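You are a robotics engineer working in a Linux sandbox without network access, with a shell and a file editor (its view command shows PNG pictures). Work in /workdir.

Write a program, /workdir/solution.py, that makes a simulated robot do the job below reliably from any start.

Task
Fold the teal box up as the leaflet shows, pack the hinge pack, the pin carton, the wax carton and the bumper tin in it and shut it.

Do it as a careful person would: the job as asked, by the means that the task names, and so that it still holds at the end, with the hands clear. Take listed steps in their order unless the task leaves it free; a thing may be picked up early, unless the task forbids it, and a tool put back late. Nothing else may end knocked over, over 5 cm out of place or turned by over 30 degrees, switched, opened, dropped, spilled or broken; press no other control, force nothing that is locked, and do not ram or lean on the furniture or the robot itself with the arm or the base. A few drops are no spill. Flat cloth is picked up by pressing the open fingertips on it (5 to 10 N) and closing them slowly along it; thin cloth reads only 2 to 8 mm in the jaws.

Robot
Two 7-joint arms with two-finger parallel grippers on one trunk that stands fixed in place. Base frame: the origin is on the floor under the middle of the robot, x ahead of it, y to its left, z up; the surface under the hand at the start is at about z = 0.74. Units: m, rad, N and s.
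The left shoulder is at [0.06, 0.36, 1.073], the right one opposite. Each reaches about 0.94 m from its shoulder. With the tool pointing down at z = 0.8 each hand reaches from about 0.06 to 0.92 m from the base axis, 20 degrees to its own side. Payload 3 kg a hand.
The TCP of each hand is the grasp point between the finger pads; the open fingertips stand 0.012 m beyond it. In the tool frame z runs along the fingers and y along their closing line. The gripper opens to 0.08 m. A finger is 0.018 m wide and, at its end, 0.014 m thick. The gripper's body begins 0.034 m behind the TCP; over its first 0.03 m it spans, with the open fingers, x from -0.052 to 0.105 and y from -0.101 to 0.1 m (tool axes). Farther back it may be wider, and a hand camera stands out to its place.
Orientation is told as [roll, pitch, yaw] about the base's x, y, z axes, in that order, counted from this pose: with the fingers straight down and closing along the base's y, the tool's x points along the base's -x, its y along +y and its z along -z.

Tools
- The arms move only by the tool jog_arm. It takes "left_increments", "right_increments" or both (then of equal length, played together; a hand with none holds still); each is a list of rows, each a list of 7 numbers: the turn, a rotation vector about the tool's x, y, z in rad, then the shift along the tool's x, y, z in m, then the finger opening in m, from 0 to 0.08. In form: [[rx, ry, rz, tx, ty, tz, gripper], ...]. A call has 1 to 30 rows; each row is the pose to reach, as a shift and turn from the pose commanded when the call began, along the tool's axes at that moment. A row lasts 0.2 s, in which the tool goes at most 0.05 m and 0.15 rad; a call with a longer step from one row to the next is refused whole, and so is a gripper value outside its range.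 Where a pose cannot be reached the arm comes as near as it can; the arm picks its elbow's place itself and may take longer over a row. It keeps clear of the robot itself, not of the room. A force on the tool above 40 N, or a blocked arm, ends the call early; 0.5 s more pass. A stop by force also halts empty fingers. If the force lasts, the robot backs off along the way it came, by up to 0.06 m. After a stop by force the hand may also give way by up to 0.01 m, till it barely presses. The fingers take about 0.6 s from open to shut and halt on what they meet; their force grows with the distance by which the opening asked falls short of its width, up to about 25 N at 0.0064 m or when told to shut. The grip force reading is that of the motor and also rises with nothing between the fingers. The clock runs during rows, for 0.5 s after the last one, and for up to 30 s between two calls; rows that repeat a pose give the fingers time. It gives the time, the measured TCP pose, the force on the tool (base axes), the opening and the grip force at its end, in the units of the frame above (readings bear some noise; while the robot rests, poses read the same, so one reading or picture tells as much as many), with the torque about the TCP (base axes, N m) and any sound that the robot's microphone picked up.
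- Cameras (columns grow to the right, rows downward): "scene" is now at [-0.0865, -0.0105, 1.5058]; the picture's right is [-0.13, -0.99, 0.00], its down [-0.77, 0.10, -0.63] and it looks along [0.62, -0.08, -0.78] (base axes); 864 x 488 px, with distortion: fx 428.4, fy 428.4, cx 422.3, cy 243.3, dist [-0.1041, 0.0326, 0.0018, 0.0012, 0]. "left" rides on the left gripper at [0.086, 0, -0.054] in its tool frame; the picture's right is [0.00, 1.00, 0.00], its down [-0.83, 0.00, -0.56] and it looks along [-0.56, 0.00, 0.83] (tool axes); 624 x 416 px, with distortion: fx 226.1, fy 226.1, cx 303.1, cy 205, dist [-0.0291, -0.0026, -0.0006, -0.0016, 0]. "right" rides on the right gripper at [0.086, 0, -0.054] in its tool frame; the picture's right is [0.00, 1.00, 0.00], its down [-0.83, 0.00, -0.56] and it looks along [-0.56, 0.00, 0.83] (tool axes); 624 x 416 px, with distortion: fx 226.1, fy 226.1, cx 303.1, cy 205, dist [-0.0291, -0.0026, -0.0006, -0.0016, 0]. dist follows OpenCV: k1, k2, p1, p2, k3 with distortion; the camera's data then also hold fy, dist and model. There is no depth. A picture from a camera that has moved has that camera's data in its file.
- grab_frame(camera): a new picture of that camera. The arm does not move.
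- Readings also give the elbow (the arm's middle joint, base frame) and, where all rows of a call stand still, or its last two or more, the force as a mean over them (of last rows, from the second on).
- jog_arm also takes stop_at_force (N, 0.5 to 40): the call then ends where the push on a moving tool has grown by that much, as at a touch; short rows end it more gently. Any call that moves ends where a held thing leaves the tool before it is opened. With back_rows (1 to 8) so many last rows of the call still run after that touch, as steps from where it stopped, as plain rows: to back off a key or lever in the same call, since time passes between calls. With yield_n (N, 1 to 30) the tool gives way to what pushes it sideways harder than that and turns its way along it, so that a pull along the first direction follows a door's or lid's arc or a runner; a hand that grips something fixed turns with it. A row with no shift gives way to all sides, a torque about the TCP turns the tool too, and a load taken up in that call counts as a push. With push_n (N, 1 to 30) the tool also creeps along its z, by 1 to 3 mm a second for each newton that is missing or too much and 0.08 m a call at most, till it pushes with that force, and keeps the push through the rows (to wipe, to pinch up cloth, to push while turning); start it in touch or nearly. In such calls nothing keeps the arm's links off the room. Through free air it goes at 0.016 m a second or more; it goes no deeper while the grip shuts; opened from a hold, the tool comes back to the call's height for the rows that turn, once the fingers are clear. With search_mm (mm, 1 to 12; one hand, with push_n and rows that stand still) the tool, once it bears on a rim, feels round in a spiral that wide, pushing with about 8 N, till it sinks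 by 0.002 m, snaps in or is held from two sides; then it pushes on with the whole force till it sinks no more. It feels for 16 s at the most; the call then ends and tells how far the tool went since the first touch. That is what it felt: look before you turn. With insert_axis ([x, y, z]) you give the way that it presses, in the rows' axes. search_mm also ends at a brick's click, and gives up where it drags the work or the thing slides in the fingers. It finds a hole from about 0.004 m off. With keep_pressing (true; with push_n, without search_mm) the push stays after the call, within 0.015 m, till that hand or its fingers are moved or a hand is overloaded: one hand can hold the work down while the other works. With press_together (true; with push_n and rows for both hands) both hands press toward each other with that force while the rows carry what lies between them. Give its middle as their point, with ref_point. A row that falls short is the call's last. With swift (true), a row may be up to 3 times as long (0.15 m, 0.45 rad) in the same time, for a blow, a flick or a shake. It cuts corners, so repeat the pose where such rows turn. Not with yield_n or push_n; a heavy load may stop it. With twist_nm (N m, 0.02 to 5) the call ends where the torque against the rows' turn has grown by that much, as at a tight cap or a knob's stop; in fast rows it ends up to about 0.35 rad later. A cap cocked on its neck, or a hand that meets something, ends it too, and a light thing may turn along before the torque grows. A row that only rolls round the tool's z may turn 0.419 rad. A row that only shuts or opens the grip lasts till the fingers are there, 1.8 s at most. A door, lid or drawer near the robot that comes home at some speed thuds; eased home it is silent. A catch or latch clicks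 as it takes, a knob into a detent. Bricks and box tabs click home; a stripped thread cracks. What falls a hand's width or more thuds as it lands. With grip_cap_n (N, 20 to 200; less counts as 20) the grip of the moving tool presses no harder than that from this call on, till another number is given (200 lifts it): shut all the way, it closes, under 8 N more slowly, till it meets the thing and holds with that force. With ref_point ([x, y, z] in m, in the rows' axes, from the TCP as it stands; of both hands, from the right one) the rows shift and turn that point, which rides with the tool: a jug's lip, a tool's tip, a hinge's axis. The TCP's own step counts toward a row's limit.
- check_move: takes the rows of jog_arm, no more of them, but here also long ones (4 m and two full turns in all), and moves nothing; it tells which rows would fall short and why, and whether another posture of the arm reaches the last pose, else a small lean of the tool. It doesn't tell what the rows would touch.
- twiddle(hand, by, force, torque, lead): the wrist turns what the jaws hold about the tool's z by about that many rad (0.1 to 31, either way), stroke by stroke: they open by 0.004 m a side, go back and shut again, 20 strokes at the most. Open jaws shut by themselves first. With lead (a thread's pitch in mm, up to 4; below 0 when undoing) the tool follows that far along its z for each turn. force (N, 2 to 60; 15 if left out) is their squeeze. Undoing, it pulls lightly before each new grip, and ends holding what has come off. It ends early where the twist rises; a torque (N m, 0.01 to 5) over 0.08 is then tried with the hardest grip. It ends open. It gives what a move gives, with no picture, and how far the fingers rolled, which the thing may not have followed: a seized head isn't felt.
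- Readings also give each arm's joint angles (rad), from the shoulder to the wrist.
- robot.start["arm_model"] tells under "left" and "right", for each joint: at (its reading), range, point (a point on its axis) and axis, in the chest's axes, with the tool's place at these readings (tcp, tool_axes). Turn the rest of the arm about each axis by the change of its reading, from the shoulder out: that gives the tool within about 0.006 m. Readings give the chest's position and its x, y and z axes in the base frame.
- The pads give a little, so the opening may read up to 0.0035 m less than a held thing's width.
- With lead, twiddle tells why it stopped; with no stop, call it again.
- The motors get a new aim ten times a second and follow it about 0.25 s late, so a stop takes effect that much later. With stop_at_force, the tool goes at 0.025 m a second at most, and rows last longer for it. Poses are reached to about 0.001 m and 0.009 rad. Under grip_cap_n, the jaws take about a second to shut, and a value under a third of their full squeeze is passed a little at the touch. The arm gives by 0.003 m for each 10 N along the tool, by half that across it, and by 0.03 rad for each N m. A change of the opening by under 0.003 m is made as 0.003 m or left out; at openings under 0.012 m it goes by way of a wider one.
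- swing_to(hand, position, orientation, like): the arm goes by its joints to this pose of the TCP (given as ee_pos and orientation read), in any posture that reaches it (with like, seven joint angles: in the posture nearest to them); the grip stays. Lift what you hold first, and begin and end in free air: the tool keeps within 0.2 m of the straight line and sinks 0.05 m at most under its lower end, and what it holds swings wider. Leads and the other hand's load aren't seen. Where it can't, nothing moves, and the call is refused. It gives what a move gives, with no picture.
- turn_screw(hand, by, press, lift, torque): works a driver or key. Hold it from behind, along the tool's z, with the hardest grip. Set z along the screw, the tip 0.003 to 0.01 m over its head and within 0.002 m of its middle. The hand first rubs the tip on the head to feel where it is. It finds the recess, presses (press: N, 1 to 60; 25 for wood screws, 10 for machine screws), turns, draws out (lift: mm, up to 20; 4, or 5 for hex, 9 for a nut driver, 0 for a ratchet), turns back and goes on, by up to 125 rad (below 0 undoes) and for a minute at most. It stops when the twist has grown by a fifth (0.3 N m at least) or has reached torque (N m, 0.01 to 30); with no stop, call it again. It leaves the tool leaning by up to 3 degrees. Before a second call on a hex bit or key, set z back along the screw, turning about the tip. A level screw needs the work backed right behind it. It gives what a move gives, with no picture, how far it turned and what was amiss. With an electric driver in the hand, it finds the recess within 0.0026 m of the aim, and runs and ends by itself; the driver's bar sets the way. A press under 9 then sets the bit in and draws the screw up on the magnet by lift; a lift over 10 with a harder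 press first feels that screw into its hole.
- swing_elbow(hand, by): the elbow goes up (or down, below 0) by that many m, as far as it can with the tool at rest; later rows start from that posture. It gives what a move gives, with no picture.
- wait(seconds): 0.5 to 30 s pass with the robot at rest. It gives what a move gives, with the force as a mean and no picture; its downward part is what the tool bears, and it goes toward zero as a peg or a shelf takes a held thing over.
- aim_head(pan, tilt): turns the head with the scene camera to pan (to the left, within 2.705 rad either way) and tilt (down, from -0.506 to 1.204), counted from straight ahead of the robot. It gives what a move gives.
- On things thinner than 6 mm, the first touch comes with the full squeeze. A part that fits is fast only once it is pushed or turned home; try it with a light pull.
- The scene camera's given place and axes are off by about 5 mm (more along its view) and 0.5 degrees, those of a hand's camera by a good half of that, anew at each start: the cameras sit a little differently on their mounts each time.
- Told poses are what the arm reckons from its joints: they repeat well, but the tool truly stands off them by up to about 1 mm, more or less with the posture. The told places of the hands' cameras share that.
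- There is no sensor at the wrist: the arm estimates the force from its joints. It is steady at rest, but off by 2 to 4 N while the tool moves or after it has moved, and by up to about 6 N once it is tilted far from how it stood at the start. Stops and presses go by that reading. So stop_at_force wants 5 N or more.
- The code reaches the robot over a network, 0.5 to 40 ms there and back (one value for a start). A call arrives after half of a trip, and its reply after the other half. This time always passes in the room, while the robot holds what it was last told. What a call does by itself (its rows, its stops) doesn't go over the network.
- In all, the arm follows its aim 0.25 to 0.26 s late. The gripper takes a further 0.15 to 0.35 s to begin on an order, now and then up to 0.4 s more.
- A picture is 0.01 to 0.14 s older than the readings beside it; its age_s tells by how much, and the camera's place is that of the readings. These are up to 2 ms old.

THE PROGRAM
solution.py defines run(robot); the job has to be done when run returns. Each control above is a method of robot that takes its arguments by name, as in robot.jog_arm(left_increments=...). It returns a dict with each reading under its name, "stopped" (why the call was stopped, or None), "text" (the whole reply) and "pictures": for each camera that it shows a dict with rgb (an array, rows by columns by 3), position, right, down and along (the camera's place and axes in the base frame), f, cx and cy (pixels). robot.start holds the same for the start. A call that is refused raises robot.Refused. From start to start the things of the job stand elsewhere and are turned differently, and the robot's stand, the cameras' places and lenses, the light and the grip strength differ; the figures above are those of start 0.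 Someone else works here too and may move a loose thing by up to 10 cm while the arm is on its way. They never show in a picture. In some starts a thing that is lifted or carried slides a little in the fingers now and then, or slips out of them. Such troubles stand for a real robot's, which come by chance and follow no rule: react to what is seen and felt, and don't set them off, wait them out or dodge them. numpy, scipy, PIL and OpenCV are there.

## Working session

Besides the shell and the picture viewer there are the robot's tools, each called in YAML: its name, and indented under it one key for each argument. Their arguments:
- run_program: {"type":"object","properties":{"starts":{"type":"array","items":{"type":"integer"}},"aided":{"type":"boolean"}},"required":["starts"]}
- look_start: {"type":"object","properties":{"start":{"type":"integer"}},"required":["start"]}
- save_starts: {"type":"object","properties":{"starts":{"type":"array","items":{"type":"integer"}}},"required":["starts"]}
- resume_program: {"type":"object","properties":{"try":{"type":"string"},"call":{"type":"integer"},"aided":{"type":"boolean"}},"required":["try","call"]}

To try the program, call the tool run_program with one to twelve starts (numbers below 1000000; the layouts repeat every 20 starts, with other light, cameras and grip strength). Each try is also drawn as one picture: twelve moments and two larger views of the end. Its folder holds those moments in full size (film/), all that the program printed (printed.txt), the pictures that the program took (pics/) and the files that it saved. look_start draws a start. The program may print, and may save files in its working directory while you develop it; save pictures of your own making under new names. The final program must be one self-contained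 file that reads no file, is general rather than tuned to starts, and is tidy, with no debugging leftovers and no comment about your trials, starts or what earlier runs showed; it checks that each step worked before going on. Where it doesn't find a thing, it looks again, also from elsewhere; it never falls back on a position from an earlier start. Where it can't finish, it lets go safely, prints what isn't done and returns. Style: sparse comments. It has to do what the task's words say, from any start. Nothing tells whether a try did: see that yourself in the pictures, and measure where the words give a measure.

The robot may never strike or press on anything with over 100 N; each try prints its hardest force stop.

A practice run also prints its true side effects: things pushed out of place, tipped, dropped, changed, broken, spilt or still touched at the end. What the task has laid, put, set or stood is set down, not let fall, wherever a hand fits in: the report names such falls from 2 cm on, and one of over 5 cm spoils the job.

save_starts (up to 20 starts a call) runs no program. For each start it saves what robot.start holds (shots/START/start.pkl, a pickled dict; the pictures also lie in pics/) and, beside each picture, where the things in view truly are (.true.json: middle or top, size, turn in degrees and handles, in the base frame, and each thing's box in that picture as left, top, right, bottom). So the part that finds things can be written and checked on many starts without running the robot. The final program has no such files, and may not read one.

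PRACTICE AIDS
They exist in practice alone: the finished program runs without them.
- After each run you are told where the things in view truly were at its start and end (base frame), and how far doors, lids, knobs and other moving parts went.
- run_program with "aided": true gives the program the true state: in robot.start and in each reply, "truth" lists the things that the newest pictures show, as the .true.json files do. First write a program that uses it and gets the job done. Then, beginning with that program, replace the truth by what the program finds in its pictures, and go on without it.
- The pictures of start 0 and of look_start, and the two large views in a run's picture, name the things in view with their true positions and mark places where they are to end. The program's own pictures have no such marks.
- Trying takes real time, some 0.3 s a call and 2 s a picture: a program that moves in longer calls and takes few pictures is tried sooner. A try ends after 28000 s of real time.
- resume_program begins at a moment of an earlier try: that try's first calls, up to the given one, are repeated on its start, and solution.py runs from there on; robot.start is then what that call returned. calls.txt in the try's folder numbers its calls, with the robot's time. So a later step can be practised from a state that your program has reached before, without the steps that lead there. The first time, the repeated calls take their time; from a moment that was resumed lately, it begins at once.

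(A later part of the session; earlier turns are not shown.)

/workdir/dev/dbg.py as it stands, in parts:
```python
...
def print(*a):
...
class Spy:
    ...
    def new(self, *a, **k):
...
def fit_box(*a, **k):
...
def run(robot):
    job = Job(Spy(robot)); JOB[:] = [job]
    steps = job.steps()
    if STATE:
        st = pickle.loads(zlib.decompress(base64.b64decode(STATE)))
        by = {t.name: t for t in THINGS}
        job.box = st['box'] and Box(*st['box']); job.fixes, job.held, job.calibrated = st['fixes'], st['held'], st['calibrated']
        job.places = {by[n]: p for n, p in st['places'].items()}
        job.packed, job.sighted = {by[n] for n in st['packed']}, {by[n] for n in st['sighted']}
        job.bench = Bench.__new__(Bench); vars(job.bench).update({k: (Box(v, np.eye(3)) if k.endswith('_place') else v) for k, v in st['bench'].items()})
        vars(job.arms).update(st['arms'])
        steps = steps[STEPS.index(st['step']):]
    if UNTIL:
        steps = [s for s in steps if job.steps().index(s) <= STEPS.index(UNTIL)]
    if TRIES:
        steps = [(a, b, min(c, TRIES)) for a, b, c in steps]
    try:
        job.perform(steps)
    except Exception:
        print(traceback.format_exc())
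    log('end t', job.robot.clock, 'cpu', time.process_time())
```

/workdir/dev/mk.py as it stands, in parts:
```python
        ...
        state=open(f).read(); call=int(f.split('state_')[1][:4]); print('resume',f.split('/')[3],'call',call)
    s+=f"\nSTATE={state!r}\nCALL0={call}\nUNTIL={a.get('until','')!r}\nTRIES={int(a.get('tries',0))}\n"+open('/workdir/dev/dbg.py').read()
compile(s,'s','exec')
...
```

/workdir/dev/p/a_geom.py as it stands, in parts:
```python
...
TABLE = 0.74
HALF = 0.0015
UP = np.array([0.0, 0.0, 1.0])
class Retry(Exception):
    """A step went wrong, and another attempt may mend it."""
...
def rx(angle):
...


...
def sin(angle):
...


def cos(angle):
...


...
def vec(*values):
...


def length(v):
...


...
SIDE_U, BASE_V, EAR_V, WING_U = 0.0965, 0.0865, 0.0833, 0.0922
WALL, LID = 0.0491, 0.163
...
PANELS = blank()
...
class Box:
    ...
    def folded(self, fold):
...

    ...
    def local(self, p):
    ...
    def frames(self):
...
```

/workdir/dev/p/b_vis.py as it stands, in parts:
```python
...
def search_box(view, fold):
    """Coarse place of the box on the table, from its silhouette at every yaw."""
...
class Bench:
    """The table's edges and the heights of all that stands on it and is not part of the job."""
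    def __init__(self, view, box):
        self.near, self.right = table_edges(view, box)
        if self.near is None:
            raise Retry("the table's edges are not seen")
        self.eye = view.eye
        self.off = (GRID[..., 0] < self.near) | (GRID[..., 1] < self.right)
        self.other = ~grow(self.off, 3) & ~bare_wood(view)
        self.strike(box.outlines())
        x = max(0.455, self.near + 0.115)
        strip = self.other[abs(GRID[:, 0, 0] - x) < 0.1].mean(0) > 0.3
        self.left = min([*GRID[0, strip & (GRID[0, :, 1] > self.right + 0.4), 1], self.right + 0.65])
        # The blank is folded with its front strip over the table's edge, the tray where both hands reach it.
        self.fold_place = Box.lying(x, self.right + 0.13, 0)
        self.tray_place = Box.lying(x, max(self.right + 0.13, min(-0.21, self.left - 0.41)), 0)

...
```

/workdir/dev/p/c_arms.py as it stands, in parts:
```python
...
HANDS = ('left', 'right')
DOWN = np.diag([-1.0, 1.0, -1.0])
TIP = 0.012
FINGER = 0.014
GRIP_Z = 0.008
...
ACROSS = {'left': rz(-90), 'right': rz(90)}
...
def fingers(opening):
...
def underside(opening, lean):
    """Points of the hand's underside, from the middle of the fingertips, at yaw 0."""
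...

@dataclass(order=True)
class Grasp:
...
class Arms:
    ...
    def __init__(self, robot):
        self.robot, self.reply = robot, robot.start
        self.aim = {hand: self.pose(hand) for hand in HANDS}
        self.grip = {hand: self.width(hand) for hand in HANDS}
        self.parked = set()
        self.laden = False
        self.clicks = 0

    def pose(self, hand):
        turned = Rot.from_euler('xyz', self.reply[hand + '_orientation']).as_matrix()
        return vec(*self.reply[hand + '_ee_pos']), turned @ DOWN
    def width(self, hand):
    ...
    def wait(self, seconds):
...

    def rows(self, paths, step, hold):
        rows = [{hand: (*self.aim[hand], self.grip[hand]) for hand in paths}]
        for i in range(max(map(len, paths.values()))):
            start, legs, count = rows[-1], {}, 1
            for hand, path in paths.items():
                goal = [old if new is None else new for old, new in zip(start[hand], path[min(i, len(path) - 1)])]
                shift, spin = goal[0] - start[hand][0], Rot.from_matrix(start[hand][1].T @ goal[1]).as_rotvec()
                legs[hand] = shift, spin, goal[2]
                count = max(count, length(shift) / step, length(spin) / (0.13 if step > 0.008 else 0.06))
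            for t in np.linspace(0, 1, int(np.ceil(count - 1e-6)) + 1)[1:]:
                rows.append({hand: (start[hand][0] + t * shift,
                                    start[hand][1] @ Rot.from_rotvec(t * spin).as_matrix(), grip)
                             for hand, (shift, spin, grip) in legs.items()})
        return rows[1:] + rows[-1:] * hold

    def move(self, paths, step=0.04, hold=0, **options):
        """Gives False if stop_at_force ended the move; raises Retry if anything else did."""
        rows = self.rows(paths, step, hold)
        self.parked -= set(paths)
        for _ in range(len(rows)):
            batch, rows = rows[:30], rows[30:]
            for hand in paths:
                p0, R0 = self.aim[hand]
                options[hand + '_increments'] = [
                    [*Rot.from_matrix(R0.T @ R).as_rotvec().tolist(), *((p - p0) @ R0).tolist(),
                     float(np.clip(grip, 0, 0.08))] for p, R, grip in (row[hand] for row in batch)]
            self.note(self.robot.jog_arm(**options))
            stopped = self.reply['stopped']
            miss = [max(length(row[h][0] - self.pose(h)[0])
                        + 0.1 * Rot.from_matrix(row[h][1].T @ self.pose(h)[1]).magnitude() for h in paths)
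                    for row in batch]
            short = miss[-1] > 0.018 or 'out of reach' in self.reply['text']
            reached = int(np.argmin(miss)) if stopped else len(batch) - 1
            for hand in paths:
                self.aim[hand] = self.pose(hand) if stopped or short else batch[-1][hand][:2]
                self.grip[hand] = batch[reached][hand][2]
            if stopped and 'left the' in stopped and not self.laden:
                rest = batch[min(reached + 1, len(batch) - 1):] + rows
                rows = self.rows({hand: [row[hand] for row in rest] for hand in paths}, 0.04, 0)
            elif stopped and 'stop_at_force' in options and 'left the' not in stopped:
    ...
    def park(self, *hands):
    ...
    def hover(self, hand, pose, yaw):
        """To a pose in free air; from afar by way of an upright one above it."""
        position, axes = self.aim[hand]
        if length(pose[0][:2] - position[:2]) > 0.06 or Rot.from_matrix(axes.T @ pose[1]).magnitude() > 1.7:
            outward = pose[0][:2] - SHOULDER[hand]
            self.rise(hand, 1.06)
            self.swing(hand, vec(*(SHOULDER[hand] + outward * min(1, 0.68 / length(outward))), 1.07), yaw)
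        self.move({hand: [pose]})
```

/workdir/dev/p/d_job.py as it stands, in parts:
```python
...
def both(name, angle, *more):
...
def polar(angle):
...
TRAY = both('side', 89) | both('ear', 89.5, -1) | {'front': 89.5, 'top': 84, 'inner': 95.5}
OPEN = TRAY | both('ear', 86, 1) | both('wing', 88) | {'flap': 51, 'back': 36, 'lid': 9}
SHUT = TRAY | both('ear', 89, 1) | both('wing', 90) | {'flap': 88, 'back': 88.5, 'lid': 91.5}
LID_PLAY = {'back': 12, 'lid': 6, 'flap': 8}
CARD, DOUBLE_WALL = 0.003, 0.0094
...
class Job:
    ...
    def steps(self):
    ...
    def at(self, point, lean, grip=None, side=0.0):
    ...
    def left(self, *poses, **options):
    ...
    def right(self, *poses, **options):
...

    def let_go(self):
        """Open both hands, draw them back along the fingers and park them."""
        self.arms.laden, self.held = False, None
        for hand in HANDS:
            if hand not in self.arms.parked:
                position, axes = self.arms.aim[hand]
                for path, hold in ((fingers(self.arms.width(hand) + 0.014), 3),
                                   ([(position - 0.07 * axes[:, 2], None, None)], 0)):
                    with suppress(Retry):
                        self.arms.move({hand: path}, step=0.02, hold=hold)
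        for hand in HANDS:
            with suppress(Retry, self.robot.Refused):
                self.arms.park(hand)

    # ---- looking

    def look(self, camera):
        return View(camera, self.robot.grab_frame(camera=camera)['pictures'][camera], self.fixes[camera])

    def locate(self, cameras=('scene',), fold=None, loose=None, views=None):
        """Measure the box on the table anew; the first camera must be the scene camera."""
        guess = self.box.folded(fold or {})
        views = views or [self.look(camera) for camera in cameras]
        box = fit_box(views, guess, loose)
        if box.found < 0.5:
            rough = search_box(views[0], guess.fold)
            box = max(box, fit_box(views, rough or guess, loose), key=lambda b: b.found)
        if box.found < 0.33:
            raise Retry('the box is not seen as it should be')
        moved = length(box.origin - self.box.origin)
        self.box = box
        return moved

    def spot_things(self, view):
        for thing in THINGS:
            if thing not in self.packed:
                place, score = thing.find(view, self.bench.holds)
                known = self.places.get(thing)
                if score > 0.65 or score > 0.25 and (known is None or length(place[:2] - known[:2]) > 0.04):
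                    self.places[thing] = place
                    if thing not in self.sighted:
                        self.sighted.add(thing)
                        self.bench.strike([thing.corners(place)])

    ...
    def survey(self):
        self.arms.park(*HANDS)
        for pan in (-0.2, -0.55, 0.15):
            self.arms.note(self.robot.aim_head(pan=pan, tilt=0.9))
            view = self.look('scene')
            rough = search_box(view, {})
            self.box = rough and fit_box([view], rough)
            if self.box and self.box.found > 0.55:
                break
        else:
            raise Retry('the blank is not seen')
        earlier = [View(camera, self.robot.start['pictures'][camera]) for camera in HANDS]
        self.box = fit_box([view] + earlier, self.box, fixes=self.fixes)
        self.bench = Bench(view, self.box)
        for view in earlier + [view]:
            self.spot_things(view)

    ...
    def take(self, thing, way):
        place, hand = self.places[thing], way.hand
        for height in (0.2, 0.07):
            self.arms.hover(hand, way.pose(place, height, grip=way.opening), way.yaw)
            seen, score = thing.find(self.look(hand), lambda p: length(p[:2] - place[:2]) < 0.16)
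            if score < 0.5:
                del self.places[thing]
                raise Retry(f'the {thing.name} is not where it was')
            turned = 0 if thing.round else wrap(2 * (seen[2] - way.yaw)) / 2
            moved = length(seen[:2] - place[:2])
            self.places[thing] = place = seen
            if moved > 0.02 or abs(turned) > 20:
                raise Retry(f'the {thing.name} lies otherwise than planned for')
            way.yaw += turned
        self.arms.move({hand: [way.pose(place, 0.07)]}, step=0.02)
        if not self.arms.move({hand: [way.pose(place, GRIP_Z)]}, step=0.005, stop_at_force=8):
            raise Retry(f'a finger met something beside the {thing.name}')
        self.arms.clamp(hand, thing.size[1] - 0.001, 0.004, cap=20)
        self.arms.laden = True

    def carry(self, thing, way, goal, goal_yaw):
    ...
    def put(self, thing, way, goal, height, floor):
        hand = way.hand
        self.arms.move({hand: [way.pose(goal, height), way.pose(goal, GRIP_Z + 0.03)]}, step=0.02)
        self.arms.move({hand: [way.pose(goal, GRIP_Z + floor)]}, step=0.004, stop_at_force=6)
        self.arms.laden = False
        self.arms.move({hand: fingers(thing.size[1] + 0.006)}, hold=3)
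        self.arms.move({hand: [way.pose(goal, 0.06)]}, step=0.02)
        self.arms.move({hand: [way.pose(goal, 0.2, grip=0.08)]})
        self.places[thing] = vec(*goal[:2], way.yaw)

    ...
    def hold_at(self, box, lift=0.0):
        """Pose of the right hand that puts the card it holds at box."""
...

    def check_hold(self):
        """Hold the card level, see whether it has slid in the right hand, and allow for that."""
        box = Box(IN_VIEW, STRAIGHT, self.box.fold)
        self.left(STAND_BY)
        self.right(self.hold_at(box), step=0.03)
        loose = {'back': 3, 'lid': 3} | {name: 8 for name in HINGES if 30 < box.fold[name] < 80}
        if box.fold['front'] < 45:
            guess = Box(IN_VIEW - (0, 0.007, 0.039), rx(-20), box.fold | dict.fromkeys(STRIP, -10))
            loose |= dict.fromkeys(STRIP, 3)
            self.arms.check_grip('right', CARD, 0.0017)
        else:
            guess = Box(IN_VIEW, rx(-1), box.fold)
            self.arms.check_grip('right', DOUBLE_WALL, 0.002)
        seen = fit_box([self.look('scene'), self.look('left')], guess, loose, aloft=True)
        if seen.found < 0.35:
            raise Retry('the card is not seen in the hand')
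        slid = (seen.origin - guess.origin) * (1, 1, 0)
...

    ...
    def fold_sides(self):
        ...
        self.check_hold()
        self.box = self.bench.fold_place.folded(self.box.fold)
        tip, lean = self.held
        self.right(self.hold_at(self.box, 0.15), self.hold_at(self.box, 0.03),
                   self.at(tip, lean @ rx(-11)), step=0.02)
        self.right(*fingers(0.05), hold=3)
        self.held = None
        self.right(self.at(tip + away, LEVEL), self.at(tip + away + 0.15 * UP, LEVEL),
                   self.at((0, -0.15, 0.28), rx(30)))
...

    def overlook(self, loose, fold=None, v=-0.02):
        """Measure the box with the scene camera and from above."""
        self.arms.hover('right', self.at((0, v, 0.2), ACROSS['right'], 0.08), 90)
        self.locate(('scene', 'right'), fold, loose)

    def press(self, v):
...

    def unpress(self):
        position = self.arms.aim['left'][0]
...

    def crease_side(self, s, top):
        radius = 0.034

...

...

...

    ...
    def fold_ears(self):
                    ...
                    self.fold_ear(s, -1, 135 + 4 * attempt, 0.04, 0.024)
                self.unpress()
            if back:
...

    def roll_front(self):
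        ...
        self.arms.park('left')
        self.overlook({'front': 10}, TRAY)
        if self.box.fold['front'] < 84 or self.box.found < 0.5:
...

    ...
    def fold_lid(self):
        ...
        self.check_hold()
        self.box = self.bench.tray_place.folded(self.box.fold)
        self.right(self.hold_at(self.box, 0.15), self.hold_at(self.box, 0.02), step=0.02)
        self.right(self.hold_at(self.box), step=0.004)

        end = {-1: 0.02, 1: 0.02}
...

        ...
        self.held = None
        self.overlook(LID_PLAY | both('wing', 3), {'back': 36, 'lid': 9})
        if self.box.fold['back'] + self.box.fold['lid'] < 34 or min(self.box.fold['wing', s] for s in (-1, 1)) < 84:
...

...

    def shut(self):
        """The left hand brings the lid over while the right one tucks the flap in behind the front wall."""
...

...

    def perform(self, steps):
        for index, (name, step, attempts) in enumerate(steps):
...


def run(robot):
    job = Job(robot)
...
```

View /tmp/s.png

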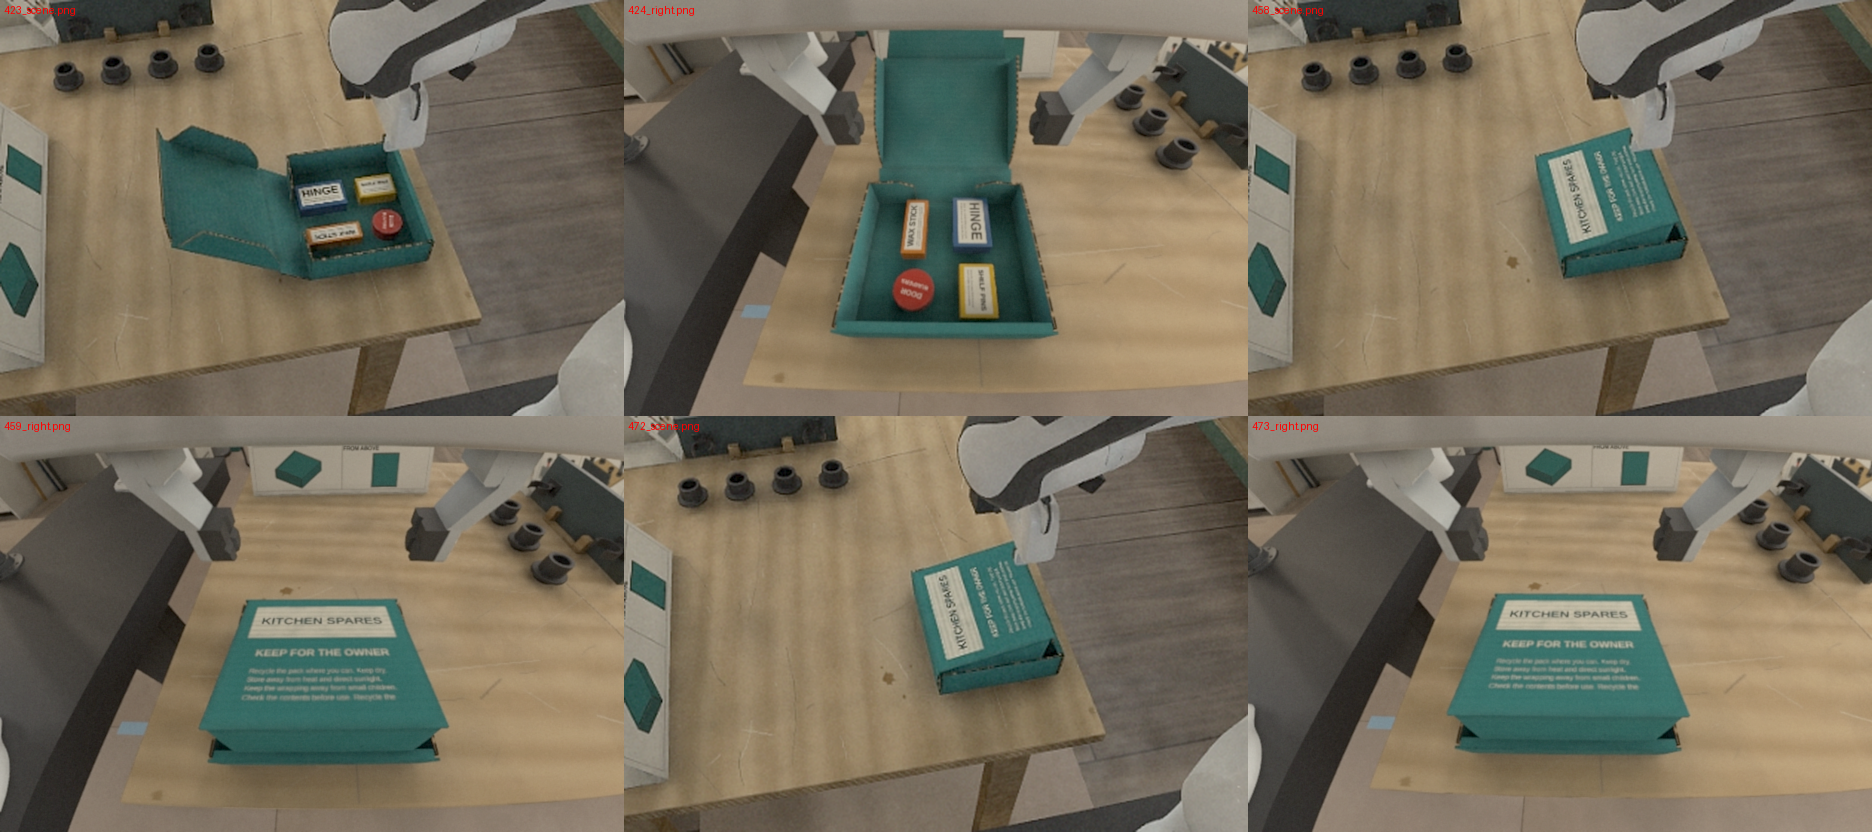

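```bash
cd /workdir; python - <<'EOF'
p='dev/p/c_arms.py'; s=open(p).read()
a=s.index('    def rows('); b=s.index('    def move(')
s=s[:a]+'''    def rows(self, paths, step, hold):
        """Cut the paths into rows that sink slowly near the table and never go into it."""
        rows = [{hand: (*self.aim[hand], self.grip[hand]) for hand in paths}]
        for i in range(max(map(len, paths.values()))):
            start = rows[-1]
            goal = {hand: [old if new is None else new for old, new in zip(start[hand], path[min(i, len(path) - 1)])]
                    for hand, path in paths.items()}
            count = max(max(length(goal[hand][0] - start[hand][0]) / step,
                            angle_between(start[hand][1], goal[hand][1]) / (0.13 if step > 0.008 else 0.06))
                        for hand in paths)
            for row in between(start, goal, count):
                sinking = [0]
                for hand in paths:
                    before, after = hand_points(*rows[-1][hand]), hand_points(*row[hand])
                    sunk = before[:, 2].min() - after[:, 2].min()
                    if after[:, 2].min() < TABLE + 0.05:
                        sinking.append(sunk / 0.01)
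                    if sunk > 0 and (after[(after[:, :2] > self.table_corner).all(1), 2] < TABLE - 0.008).any():
                        raise Retry(f'the {hand} hand would meet the table')
                rows += between(rows[-1], row, max(sinking))
        return rows[1:] + rows[-1:] * hold

'''+s[b:]
s=s.replace('''@dataclass(order=True)''','''def hand_points(position, axes, opening):
    return position + (underside(round(opening, 2), 0) @ DOWN + (0, 0, TIP)) @ axes.T


def angle_between(a, b):
    return Rot.from_matrix(a.T @ b).magnitude()


def between(start, goal, count):
    """Even steps from one row of poses to another."""
    def pose(t, old, new):
        spin = Rot.from_matrix(old[1].T @ new[1]).as_rotvec()
        return old[0] + t * (new[0] - old[0]), old[1] @ Rot.from_rotvec(t * spin).as_matrix(), new[2]

    return [{hand: pose(t, start[hand], goal[hand]) for hand in goal}
            for t in np.linspace(0, 1, max(1, int(np.ceil(count - 1e-6))) + 1)[1:]]


@dataclass(order=True)''')
s=s.replace("        self.clicks = 0\n\n","        self.clicks = 0\n        self.table_corner = vec(0.2, -0.6)\n\n",1)
s=s.replace('''            miss = [max(length(row[h][0] - self.pose(h)[0])
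                        + 0.1 * Rot.from_matrix(row[h][1].T @ self.pose(h)[1]).magnitude() for h in paths)
                    for row in batch]''','''            miss = [max(length(row[h][0] - self.pose(h)[0]) + 0.1 * angle_between(row[h][1], self.pose(h)[1])
                        for h in paths) for row in batch]''')
s=s.replace("short = miss[-1] > 0.018 or 'out of reach' in self.reply['text']","short = miss[-1] > (0.008 if 'out of reach' in self.reply['text'] else 0.02)")
s=s.replace("Rot.from_matrix(axes.T @ pose[1]).magnitude() > 1.7","angle_between(axes, pose[1]) > 1.7")
s=s.replace("self.laden = False\n        self.clicks","self.laden = None\n        self.clicks")
open(p,'w').write(s)

p='dev/p/d_job.py'; s=open(p).read()
s=s.replace("        self.arms.laden = True\n","        self.arms.laden = hand\n").replace("        self.arms.laden = False\n","        self.arms.laden = None\n")
s=s.replace("        self.bench = Bench(view, self.box)\n","        self.bench = Bench(view, self.box)\n        self.arms.table_corner = vec(self.bench.near, self.bench.right)\n")
a=s.index('    def let_go('); b=s.index('    # ---- looking')
s=s[:a]+'''    def release(self, hand):
        """Open the hand and draw it back along its fingers."""
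        if hand not in self.arms.parked:
            position, axes = self.arms.aim[hand]
            with suppress(Retry, self.robot.Refused):
                self.arms.move({hand: fingers(self.arms.width(hand) + 0.014)}, hold=3)
                self.arms.move({hand: [(position - 0.07 * axes[:, 2], None, None)]}, step=0.02)

    def let_go(self):
        """Set down what is still held, and take both hands away."""
        hand, self.arms.laden = self.arms.laden, None
        with suppress(Retry, self.robot.Refused):
            if hand and self.arms.width(hand) > 0.015:
                position = self.arms.aim[hand][0]
                self.arms.move({hand: [(vec(*position[:2], TABLE + TIP + GRIP_Z), None, None)]},
                               step=0.005, stop_at_force=6)
            if self.held and self.arms.width('right') > 0.001:
                self.release('left')
                with suppress(Retry, self.robot.Refused):
                    self.arms.park('left')
                self.set_down()
        self.held = None
        for hand in HANDS:
            self.release(hand)
        for hand in HANDS:
            with suppress(Retry, self.robot.Refused):
                self.arms.park(hand)

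'''+s[b:]
a=s.index('    def locate('); b=s.index('    def spot_things(')
s=s[:a]+'''    def locate(self, cameras=('scene',), loose=None, folds=({},), views=None):
        """Measure the box on the table anew, trying each of the folds; the first camera is the scene camera."""
        views = views or [self.look(camera) for camera in cameras]
        guesses = [self.box.folded(fold) for fold in folds]
        box = max((fit_box(views, guess, loose) for guess in guesses), key=lambda b: b.found)
        if box.found < 0.6:
            rough = [search_box(views[0], guess.fold) or guess for guess in guesses]
            box = max(box, *(fit_box(views, guess, loose) for guess in rough), key=lambda b: b.found)
        if box.found < 0.45:
            raise Retry('the box is not seen as it should be')
        moved = length(box.origin - self.box.origin)
        self.box = box
        return moved

'''+s[b:]
s=s.replace('''    def overlook(self, loose, fold=None, v=-0.02):
        """Measure the box with the scene camera and from above."""
        self.arms.hover('right', self.at((0, v, 0.2), ACROSS['right'], 0.08), 90)
        self.locate(('scene', 'right'), fold, loose)
''','''    def overlook(self, loose, folds=({},), spot=(0, -0.02, 0.2)):
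        """Measure the box with the scene camera and from above."""
        self.arms.hover('right', self.at(spot, ACROSS['right'], 0.08), 90)
        self.locate(('scene', 'right'), loose, folds)
''')
s=s.replace("self.overlook({'front': 10}, TRAY)","self.overlook({'front': 10}, [TRAY])")
s=s.replace("self.overlook(LID_PLAY | both('wing', 3), {'back': 36, 'lid': 9})","self.overlook(LID_PLAY | both('wing', 3), [{'back': 36, 'lid': 0}])")
s=s.replace("'back': 36, 'lid': 9}\nSHUT","'back': 36, 'lid': 0}\nSHUT")
s=s.replace("LID_PLAY = {'back': 12, 'lid': 6, 'flap': 8}","LID_PLAY = {'back': 8, 'lid': 3, 'flap': 4}")
a=s.index("SHUT = "); b=s.index("LID_PLAY = ")
s=s[:a]+'''SWUNG = [dict(zip(('back', 'lid', 'flap'), angles)) for angles in
         ((45, 10, 55), (45, 30, 60), (50, 45, 60), (60, 55, 60), (75, 65, 65), (87, 70, 70), (88, 80, 88), (88, 92, 88))]
'''+s[b:]
# set_down
s=s.replace('''        self.box = self.bench.fold_place.folded(self.box.fold)
        tip, lean = self.held
        self.right(self.hold_at(self.box, 0.15), self.hold_at(self.box, 0.03),
                   self.at(tip, lean @ rx(-11)), step=0.02)
        self.right(*fingers(0.05), hold=3)
        self.held = None
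''','''        self.set_down()
        self.right(*fingers(0.05), hold=3)
        tip, self.held = self.held[0], None
''')
s=s.replace('''        self.box = self.bench.tray_place.folded(self.box.fold)
        self.right(self.hold_at(self.box, 0.15), self.hold_at(self.box, 0.02), step=0.02)
        self.right(self.hold_at(self.box), step=0.004)
''','''        self.set_down()
''')
s=s.replace('''    def check_hold(''','''    def set_down(self):
        tip, lean = self.held
        flat = self.box.fold['front'] < 45
        self.box = (self.bench.fold_place if flat else self.bench.tray_place).folded(self.box.fold)
        self.right(self.hold_at(self.box, 0.2), self.hold_at(self.box, 0.025), step=0.02)
        self.right(self.at(tip, lean @ rx(-11) if flat else lean), step=0.005)

    def check_hold(''')
a=s.index('    def shut('); b=s.index('    def perform(')
s=s[:a]+'''    def lid_angle(self):
        self.arms.park('left')
        self.overlook({'back': 3, 'lid': 10, 'flap': 6}, [{}, *SWUNG], (0, -0.09, 0.24))
        return self.box.fold['back'] + self.box.fold['lid']

    def tuck_flap(self, start):
        """The left hand brings the lid over while the right one tucks the flap in behind the front wall."""
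        def on_lid(angle, along):
            back = min(90, self.box.fold['back'] + 0.87 * (angle - start))
            return vec(0, BASE_V, HALF) + WALL * polar(back) + along * polar(angle)

        def push(angle, gap=0.0):
            marks = (20, 40, 120, 130, 140, 150, 156)
            along = np.interp(angle, marks, (0.15, 0.15, 0.15, 0.135, 0.115, 0.095, 0.078))
            lean = np.interp(angle, marks, (40, 50, 50, 42, 33, 24, 20))
            return self.at(on_lid(angle, along) + (HALF + gap) * polar(angle - 90), rx(-lean), 0.08, -0.04 - FINGER)

        def saddle(angle, lean=None, gap=0.004, lift=0.0):
            # One finger lies on the lid, the other stands behind the back wall.
            lean = lean or 36 - 0.85 * (angle - 156)
            v = BASE_V + HALF + gap - 0.08 * cos(lean)
            z = WALL + HALF + (HALF + (BASE_V - v) * sin(180 - angle)) / cos(180 - angle)
            return self.at((0, v, z + lift), rx(-lean), 0.08, -0.04)

        def tuck(angle, bend=102, gap=0.0):
            along = np.interp(angle, (156, 160, 164, 167, 170, 172), (0.028, 0.027, 0.024, 0.019, 0.013, 0.011))
            point = on_lid(angle, LID) + along * polar(angle + bend) + (HALF + gap) * polar(angle + bend - 90)
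            return self.at(point, rx(35), 0.03, 0.015 + FINGER)

        self.arms.park('right')
        low = max(start, 156)
        if start < 150:
            position, axes, _ = push(start, 0.025)
            self.arms.hover('left', (position + 0.14 * UP, axes, 0.08), 0)
            self.left((position, axes, None), push(start))
            self.left(*map(push, np.linspace(start, max(start, 120), 20)), step=0.015)
            self.left(*[push(a) for a in (130, 140, 150, 156) if a > start], saddle(low, 28, 0.008), step=0.008)
        else:
            self.arms.hover('left', saddle(low, gap=0.012, lift=0.1), 0)
            self.left(saddle(low, gap=0.012, lift=0.015), step=0.015)
        self.left(saddle(low), step=0.008)

        flap = min(self.box.fold['flap'], 80)
        position, axes, opening = tuck(low, flap, 0.03)
        self.arms.hover('right', (position + self.box.axes @ (0, -0.08, 0.05), axes, opening), 0)
        self.right((position, axes, None), tuck(low, flap), step=0.02)
        self.right(*[tuck(low, bend) for bend in np.linspace(flap, 104, 5)], step=0.004, hold=1)
        angles = [a for a in (160, 164, 167, 170, 173, 176) if a > low]
        self.arms.move({'left': [saddle(a) for a in angles], 'right': [tuck(min(a, 172)) for a in angles]},
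                       step=0.002, hold=1)
        self.withdraw('right', (0, -0.01, 0.002), (0, -0.1, 0.06))
        self.withdraw('left', (0, 0.005, 0.012), (0, 0.05, 0.1))

    def withdraw(self, hand, little, far):
        position = self.arms.aim[hand][0]
        self.arms.move({hand: [(position + self.box.axes @ little, None, None)]}, step=0.004)
        self.arms.move({hand: [(position + self.box.axes @ far, None, None)]})

    def shut(self):
        angle = self.lid_angle()
        if angle < 171:
            self.tuck_flap(angle)
            if self.lid_angle() < 171:
                raise Retry('the flap has not gone in')
        self.right(self.at((0, -0.055, 0.1), ACROSS['right'], 0.06))
        self.right(self.at((0, -0.055, WALL), ACROSS['right']), step=0.004, stop_at_force=14)
        self.arms.wait(5)
        self.withdraw('right', (0, 0, 0.012), (0, -0.03, 0.17))
        angle = self.lid_angle()
        self.arms.park('right')
        if angle < 177:
            raise Retry('the lid has not stayed shut')

'''+s[b:]
a=s.index('    def unpress('); b=s.index('    def crease_side(')
s=s[:a]+s[b:]
s=s.replace("self.unpress()","self.withdraw('left', (0, 0, 0.012), (0, 0, 0.08))")
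a=s.index('    def perform('); b=s.index('def run(robot)')
s=s[:a]+'''    def attempt(self, name, step, attempts):
        for _ in range(attempts):
            try:
                step()
                return True
            except (Retry, GiveUp, self.robot.Refused) as trouble:
                print(f'Trouble in the step "{name}": {trouble}')
                self.let_go()
                if isinstance(trouble, GiveUp):
                    break
        return False

    def perform(self, steps):
        for index, step in enumerate(steps):
            if not self.attempt(*step):
                print('Not done:', '; '.join(name for name, _, _ in steps[index:]))
                return
        print('The box is folded, packed and shut.')


'''+s[b:]
open(p,'w').write(s)
p='dev/dbg.py'; s=open(p).read()
s=s.replace("        vars(job.arms).update(st['arms'])\n","        job.arms.table_corner = vec(job.bench.near, job.bench.right)\n        vars(job.arms).update(st['arms'])\n")
open(p,'w').write(s)
EOF
python dev/mk.py from=057:shut tries=2
```

```text
resume 057_start19 call 372
```

resume_program:
  try: "057_start19"
  call: 372
  aided: true

```text
start 19: the program ran to its end; ended at 813 s after 43 calls; force stops 0; side effects: spares hinge on the floor; spares pins on the floor; spares wax on the floor; spares bumpers on the floor; picture: runs/058_start19/film.png
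truly, at the start (base frame, m): teal box middle [0.463, -0.129, 0.741], turned 2.0 degrees; hinge pack middle [0.762, -0.076, 0.75], turned -93.0 degrees; teal box inside top [0.463, -0.127, 0.743], turned 2.0 degrees; pin carton middle [0.67, 0.16, 0.75], turned -141.0 degrees; wax carton middle [0.761, 0.145, 0.749], turned -106.0 degrees; bumper tin middle [0.653, -0.069, 0.75], turned -151.0 degrees; leaflet middle [0.504, 0.347, 0.873], turned 2.0 degrees; teal box right lid wing middle [0.565, 0.096, 0.741], turned to 0.0 degrees (shut 90.0, open 0.0); teal box right front ear middle [0.588, -0.236, 0.741], turned to -0.0 degrees (shut 90.0, open 0.0); teal box lid flap middle [0.451, 0.19, 0.741], turned to 0.0 degrees (shut 90.0, open 0.0); teal box lid middle [0.455, 0.089, 0.741], turned to 0.0 degrees (shut 90.0, open 0.0); teal box inner wall middle [0.47, -0.295, 0.741], turned to -0.0 degrees (shut 90.0, open 0.0); teal box wall top middle [0.469, -0.268, 0.741], turned to -0.0 degrees (shut 90.0, open 0.0); teal box right back ear middle [0.58, -0.013, 0.741], turned to 0.0 degrees (shut 90.0, open 0.0); teal box front wall middle [0.467, -0.24, 0.741], turned to -0.0 degrees (shut 90.0, open 0.0); teal box right side middle [0.584, -0.124, 0.741], turned to 0.0 degrees (shut 90.0, open 0.0)
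truly, at the end (base frame, m): teal box middle [0.44, -0.422, 0.073], turned 1.0 degrees; hinge pack middle [0.452, -0.588, 0.011], turned 129.0 degrees; teal box inside top [0.44, -0.424, 0.072], turned 1.0 degrees; pin carton middle [0.456, -0.421, 0.011], turned 70.0 degrees; wax carton middle [0.411, -0.703, 0.009], turned 1.0 degrees; bumper tin middle [0.288, -0.529, 0.011], turned 106.0 degrees; leaflet middle [0.504, 0.347, 0.873], turned 2.0 degrees
truly, parts that move: teal box right lid wing turns from 90 (shut) to 0 (open) degrees: 0 at the start, 0 to 89.3 on the way, 89.3 at the end; teal box right front ear turns from 90 (shut) to 0 (open) degrees: -0 at the start, -0 to -0 on the way, -0 at the end; teal box lid flap turns from 90 (shut) to 0 (open) degrees: 0 at the start, 0 to 81.1 on the way, 81.1 at the end; teal box lid turns from 90 (shut) to 0 (open) degrees: 0 at the start, -2.4 to 2.9 on the way, 2.9 at the end; teal box inner wall turns from 90 (shut) to 0 (open) degrees: -0 at the start, -0 to 93.6 on the way, 93.6 at the end; teal box wall top turns from 90 (shut) to 0 (open) degrees: -0 at the start, -0 to 85.5 on the way, 85.5 at the end; teal box right back ear turns from 90 (shut) to 0 (open) degrees: 0 at the start, 0 to 87.3 on the way, 87.3 at the end; teal box front wall turns from 90 (shut) to 0 (open) degrees: -0 at the start, -0 to 89.4 on the way, 89.4 at the end
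Trouble in the step "shut the lid": the box is not seen as it should be
Trouble in the step "shut the lid": the box is not seen as it should be
Not done: shut the lid
```

```bash
cd /workdir; head -24 runs/058*/log.txt | sed -E 's/ q=\[[^]]*\]//g' | cut -c1-220
```

```text
######## shut at call 372 t=734 cpu 0
#373 t=736 jog L p=[ 0.421 -0.172  1.12 ] F=[-1. -0. -1.] g=0.0797  
#374 t=738 swi L p=[0.42  0.301 1.12 ] F=[2. 0. 0.] g=0.0797  
#375 t=741 swi R p=[ 0.459 -0.297  1.07 ] F=[ 1. -2.  0.] g=0.0800  
#376 t=742 jog R p=[ 0.46  -0.297  0.993] F=[-2. -1. -0.] g=0.0800  
== locate #378 est [ 0.4588 -0.206   0.74  ] yaw -0.3 found 0.75 err [1. 1. 1.] dyaw -0.3 tilt 0 back=38/36 lid=-4 flap=53 e-+=89/88 w-=91 e++=89/87 w+=90
#379 t=744 jog R p=[ 0.458 -0.298  1.08 ] F=[ 0. -1. -1.] g=0.0800  
#380 t=746 swi R p=[ 0.419 -0.52   1.08 ] F=[-0. -0.  0.] g=0.0800  
#381 t=748 swi L p=[0.461 0.103 1.07 ] F=[-1.  1. -1.] g=0.0797  
#382 t=750 jog L p=[0.461 0.104 0.943] F=[ 0. -1. -0.] g=0.0797  
#383 t=753 jog L p=[0.46  0.09  0.824] F=[ 1.  0. -2.] g=0.0796  
#384 t=759 jog L p=[ 0.459 -0.128  0.898] F=[-0.  2.  0.] g=0.0797  
#385 t=760 jog L p=[ 0.459 -0.15   0.888] F=[-0. -1. -1.] g=0.0797  
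#386 t=764 jog L p=[ 0.459 -0.14   0.812] F=[-0. -0.  0.] g=0.0797  ['heard: thud, thud']
#387 t=765 jog L p=[ 0.46  -0.139  0.804] F=[ 0. -2. -0.] g=0.0797  
#388 t=766 swi R p=[ 0.458 -0.419  1.07 ] F=[ 0. -3.  0.] g=0.0800  
#389 t=768 jog R p=[ 0.458 -0.419  0.914] F=[ 1. -1. -1.] g=0.0501  
#390 t=770 jog R p=[ 0.459 -0.324  0.838] F=[ 1. -2.  0.] g=0.0300  
#391 t=772 jog R p=[ 0.459 -0.306  0.823] F=[ 1. -1. -0.] g=0.0300  
#392 t=777 jog L p=[ 0.459 -0.148  0.795] F=[ 0.  0. -1.] g=0.0797 R p=[ 0.458 -0.313  0.795] F=[ 1. -1. -0.] g=0.0300  
#393 t=778 jog R p=[ 0.458 -0.323  0.797] F=[ 1. -1. -1.] g=0.0300  
#394 t=780 jog R p=[ 0.458 -0.411  0.856] F=[ 1. -1. -0.] g=0.0300  
#395 t=781 jog L p=[ 0.46  -0.143  0.807] F=[ 0. -1. -1.] g=0.0797  
#396 t=783 jog L p=[ 0.46  -0.099  0.895] F=[ 0. -0. -2.] g=0.0797  
```

View /workdir/runs/058_start19/film.png

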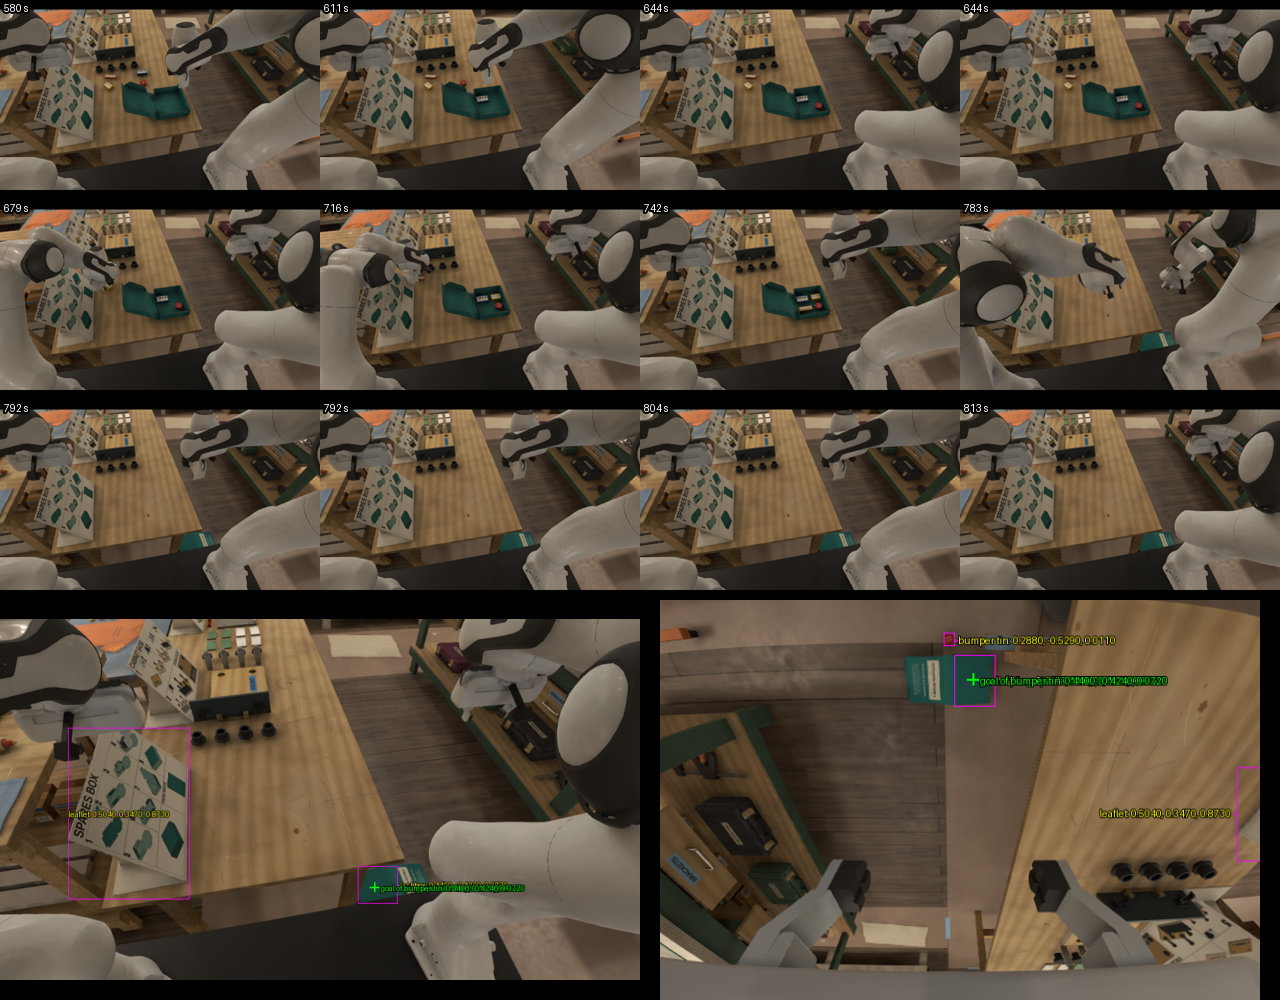

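```bash
cd /workdir; python - <<'EOF'
p='dev/p/d_job.py'; s=open(p).read()
a=s.index("            position, axes, _ = push(start, 0.025)"); b=s.index("        else:\n            self.arms.hover('left', saddle")
s=s[:a]+'''            position, axes, _ = push(start)
            rear = max(self.box.local(PANELS[name].corners @ R.T + t)[:, 1].max()
                       for name, (R, t) in self.box.frames().items() if start < 90 and name in ('lid', 'flap')) \\
                if start < 90 else 0
            behind = position + self.box.axes @ (0, max(0, rear - on_lid(start, 0.15)[1]) + 0.022, 0.008)
            self.arms.hover('left', (behind + 0.14 * UP, axes, 0.08), 0)
            self.left((behind, axes, None))
            self.left(push(start, 0.008), push(start), step=0.01)
            stages = [start] + [a for a in (65, 95, 120, 140) if a > start + 5]
            for a, b in zip(stages, stages[1:]):
                self.left(*map(push, np.linspace(a, b, 7)), step=0.012)
                back = min(88, rest + 0.87 * (b - start))
                if self.locate(loose={'back': 10, 'lid': 10, 'flap': 10}, folds=[{'back': back, 'lid': b - back}],
                               least=0.25) > 0.02:
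                    raise Retry('the box slides away')
            self.left(push(150), push(156), saddle(low, 28, 0.008), step=0.008)
'''+s[b:]
s=s.replace('''            rear = max(self.box.local(PANELS[name].corners @ R.T + t)[:, 1].max()
                       for name, (R, t) in self.box.frames().items() if start < 90 and name in ('lid', 'flap')) \\
                if start < 90 else 0
            behind = position + self.box.axes @ (0, max(0, rear - on_lid(start, 0.15)[1]) + 0.022, 0.008)
''','''            overhang = max(0, 0.013 * cos(start)) + max(0, 0.04 * cos(start + flap))
            behind = position + self.box.axes @ (0, overhang + 0.022, 0.008)
''')
s=s.replace("        flap = min(self.box.fold['flap'], 80)\n","")
s=s.replace('''        def on_lid(angle, along):
            back = min(90, self.box.fold['back'] + 0.87 * (angle - start))
''','''        rest, flap = self.box.fold['back'], min(self.box.fold['flap'], 80)

        def on_lid(angle, along):
            back = min(90, rest + 0.87 * (angle - start))
''')
s=s.replace('''            marks = (20, 40, 120, 130, 140, 150, 156)
            along = np.interp(angle, marks, (0.15, 0.15, 0.15, 0.135, 0.115, 0.095, 0.078))
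            lean = np.interp(angle, marks, (40, 50, 50, 42, 33, 24, 20))''','''            marks = (35, 60, 120, 130, 140, 150, 156)
            along = np.interp(angle, marks, (0.15, 0.15, 0.15, 0.135, 0.115, 0.095, 0.078))
            lean = np.interp(angle, marks, (44, 50, 50, 42, 33, 24, 20))''')
s=s.replace("folds=({},), views=None):","folds=({},), views=None, least=0.45):").replace("        if box.found < 0.45:\n            raise Retry('the box is not","        if box.found < least:\n            raise Retry('the box is not").replace("if box.found < 0.6:\n            rough","if box.found < least + 0.15:\n            rough")
open(p,'w').write(s)
p='dev/p/b_vis.py'; s=open(p).read()
s=s.replace("self.left - 0.41","self.left - 0.43")
open(p,'w').write(s)
EOF
python dev/mk.py from=057:shut tries=2
```

```text
resume 057_start19 call 372
```

resume_program:
  try: "057_start19"
  call: 372
  aided: true

```text
start 19: the program ran to its end; ended at 829 s after 60 calls; force stops 1, the hardest at 49 N; side effects: none; picture: runs/059_start19/film.png
truly, at the start (base frame, m): teal box middle [0.463, -0.129, 0.741], turned 2.0 degrees; hinge pack middle [0.762, -0.076, 0.75], turned -93.0 degrees; teal box inside top [0.463, -0.127, 0.743], turned 2.0 degrees; pin carton middle [0.67, 0.16, 0.75], turned -141.0 degrees; wax carton middle [0.761, 0.145, 0.749], turned -106.0 degrees; bumper tin middle [0.653, -0.069, 0.75], turned -151.0 degrees; leaflet middle [0.504, 0.347, 0.873], turned 2.0 degrees; teal box right lid wing middle [0.565, 0.096, 0.741], turned to 0.0 degrees (shut 90.0, open 0.0); teal box right front ear middle [0.588, -0.236, 0.741], turned to -0.0 degrees (shut 90.0, open 0.0); teal box lid flap middle [0.451, 0.19, 0.741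], turned to 0.0 degrees (shut 90.0, open 0.0); teal box lid middle [0.455, 0.089, 0.741], turned to 0.0 degrees (shut 90.0, open 0.0); teal box inner wall middle [0.47, -0.295, 0.741], turned to -0.0 degrees (shut 90.0, open 0.0); teal box wall top middle [0.469, -0.268, 0.741], turned to -0.0 degrees (shut 90.0, open 0.0); teal box right back ear middle [0.58, -0.013, 0.741], turned to 0.0 degrees (shut 90.0, open 0.0); teal box front wall middle [0.467, -0.24, 0.741], turned to -0.0 degrees (shut 90.0, open 0.0); teal box right side middle [0.584, -0.124, 0.741], turned to 0.0 degrees (shut 90.0, open 0.0)
truly, at the end (base frame, m): teal box middle [0.46, -0.231, 0.741], turned 0.0 degrees; hinge pack middle [0.493, -0.187, 0.753], turned -90.0 degrees; teal box inside top [0.46, -0.229, 0.743], turned 0.0 degrees; pin carton middle [0.497, -0.272, 0.753], turned -90.0 degrees; wax carton middle [0.422, -0.191, 0.752], turned 90.0 degrees; bumper tin middle [0.427, -0.272, 0.753], turned 164.0 degrees; leaflet middle [0.504, 0.347, 0.873], turned 2.0 degrees; teal box wall top middle [0.461, -0.315, 0.791], turned to 89.8 degrees (shut 90.0, open 0.0); teal box front wall middle [0.461, -0.318, 0.766], turned to 89.4 degrees (shut 90.0, open 0.0); teal box left front ear middle [0.393, -0.315, 0.766], turned to 89.6 degrees (shut 90.0, open 0.0); teal box inner wall middle [0.461, -0.311, 0.766], turned to 89.4 degrees (shut 90.0, open 0.0); teal box lid flap middle [0.46, -0.145, 0.953], turned to 50.9 degrees (shut 90.0, open 0.0); teal box left side middle [0.363, -0.232, 0.766], turned to 89.2 degrees (shut 90.0, open 0.0); teal box left lid wing middle [0.368, -0.14, 0.862], turned to 90.7 degrees (shut 90.0, open 0.0); teal box right side middle [0.557,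 -0.23, 0.766], turned to 89.6 degrees (shut 90.0, open 0.0)
truly, parts that move: teal box right lid wing turns from 90 (shut) to 0 (open) degrees: 0 at the start, 0 to 89.7 on the way, 89.4 at the end; teal box right front ear turns from 90 (shut) to 0 (open) degrees: -0 at the start, -0 to -0 on the way, -0 at the end; teal box lid flap turns from 90 (shut) to 0 (open) degrees: 0 at the start, 0 to 90.7 on the way, 50.9 at the end; teal box lid turns from 90 (shut) to 0 (open) degrees: 0 at the start, -0.8 to 78.6 on the way, 44.4 at the end; teal box inner wall turns from 90 (shut) to 0 (open) degrees: -0 at the start, -0 to 93.6 on the way, 89.4 at the end; teal box wall top turns from 90 (shut) to 0 (open) degrees: -0 at the start, -0 to 89.8 on the way, 89.8 at the end; teal box right back ear turns from 90 (shut) to 0 (open) degrees: 0 at the start, 0 to 92.2 on the way, 88.3 at the end; teal box front wall turns from 90 (shut) to 0 (open) degrees: -0 at the start, -0 to 89.4 on the way, 89.4 at the end
Trouble in the step "shut the lid": the flap has not gone in
Trouble in the step "shut the lid": stopped in row 7 (left hand): the force on the tool passed its limit at 49 N (the readings are from after the stop); the commanded pose is now the measured one
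Not done: shut the lid
```

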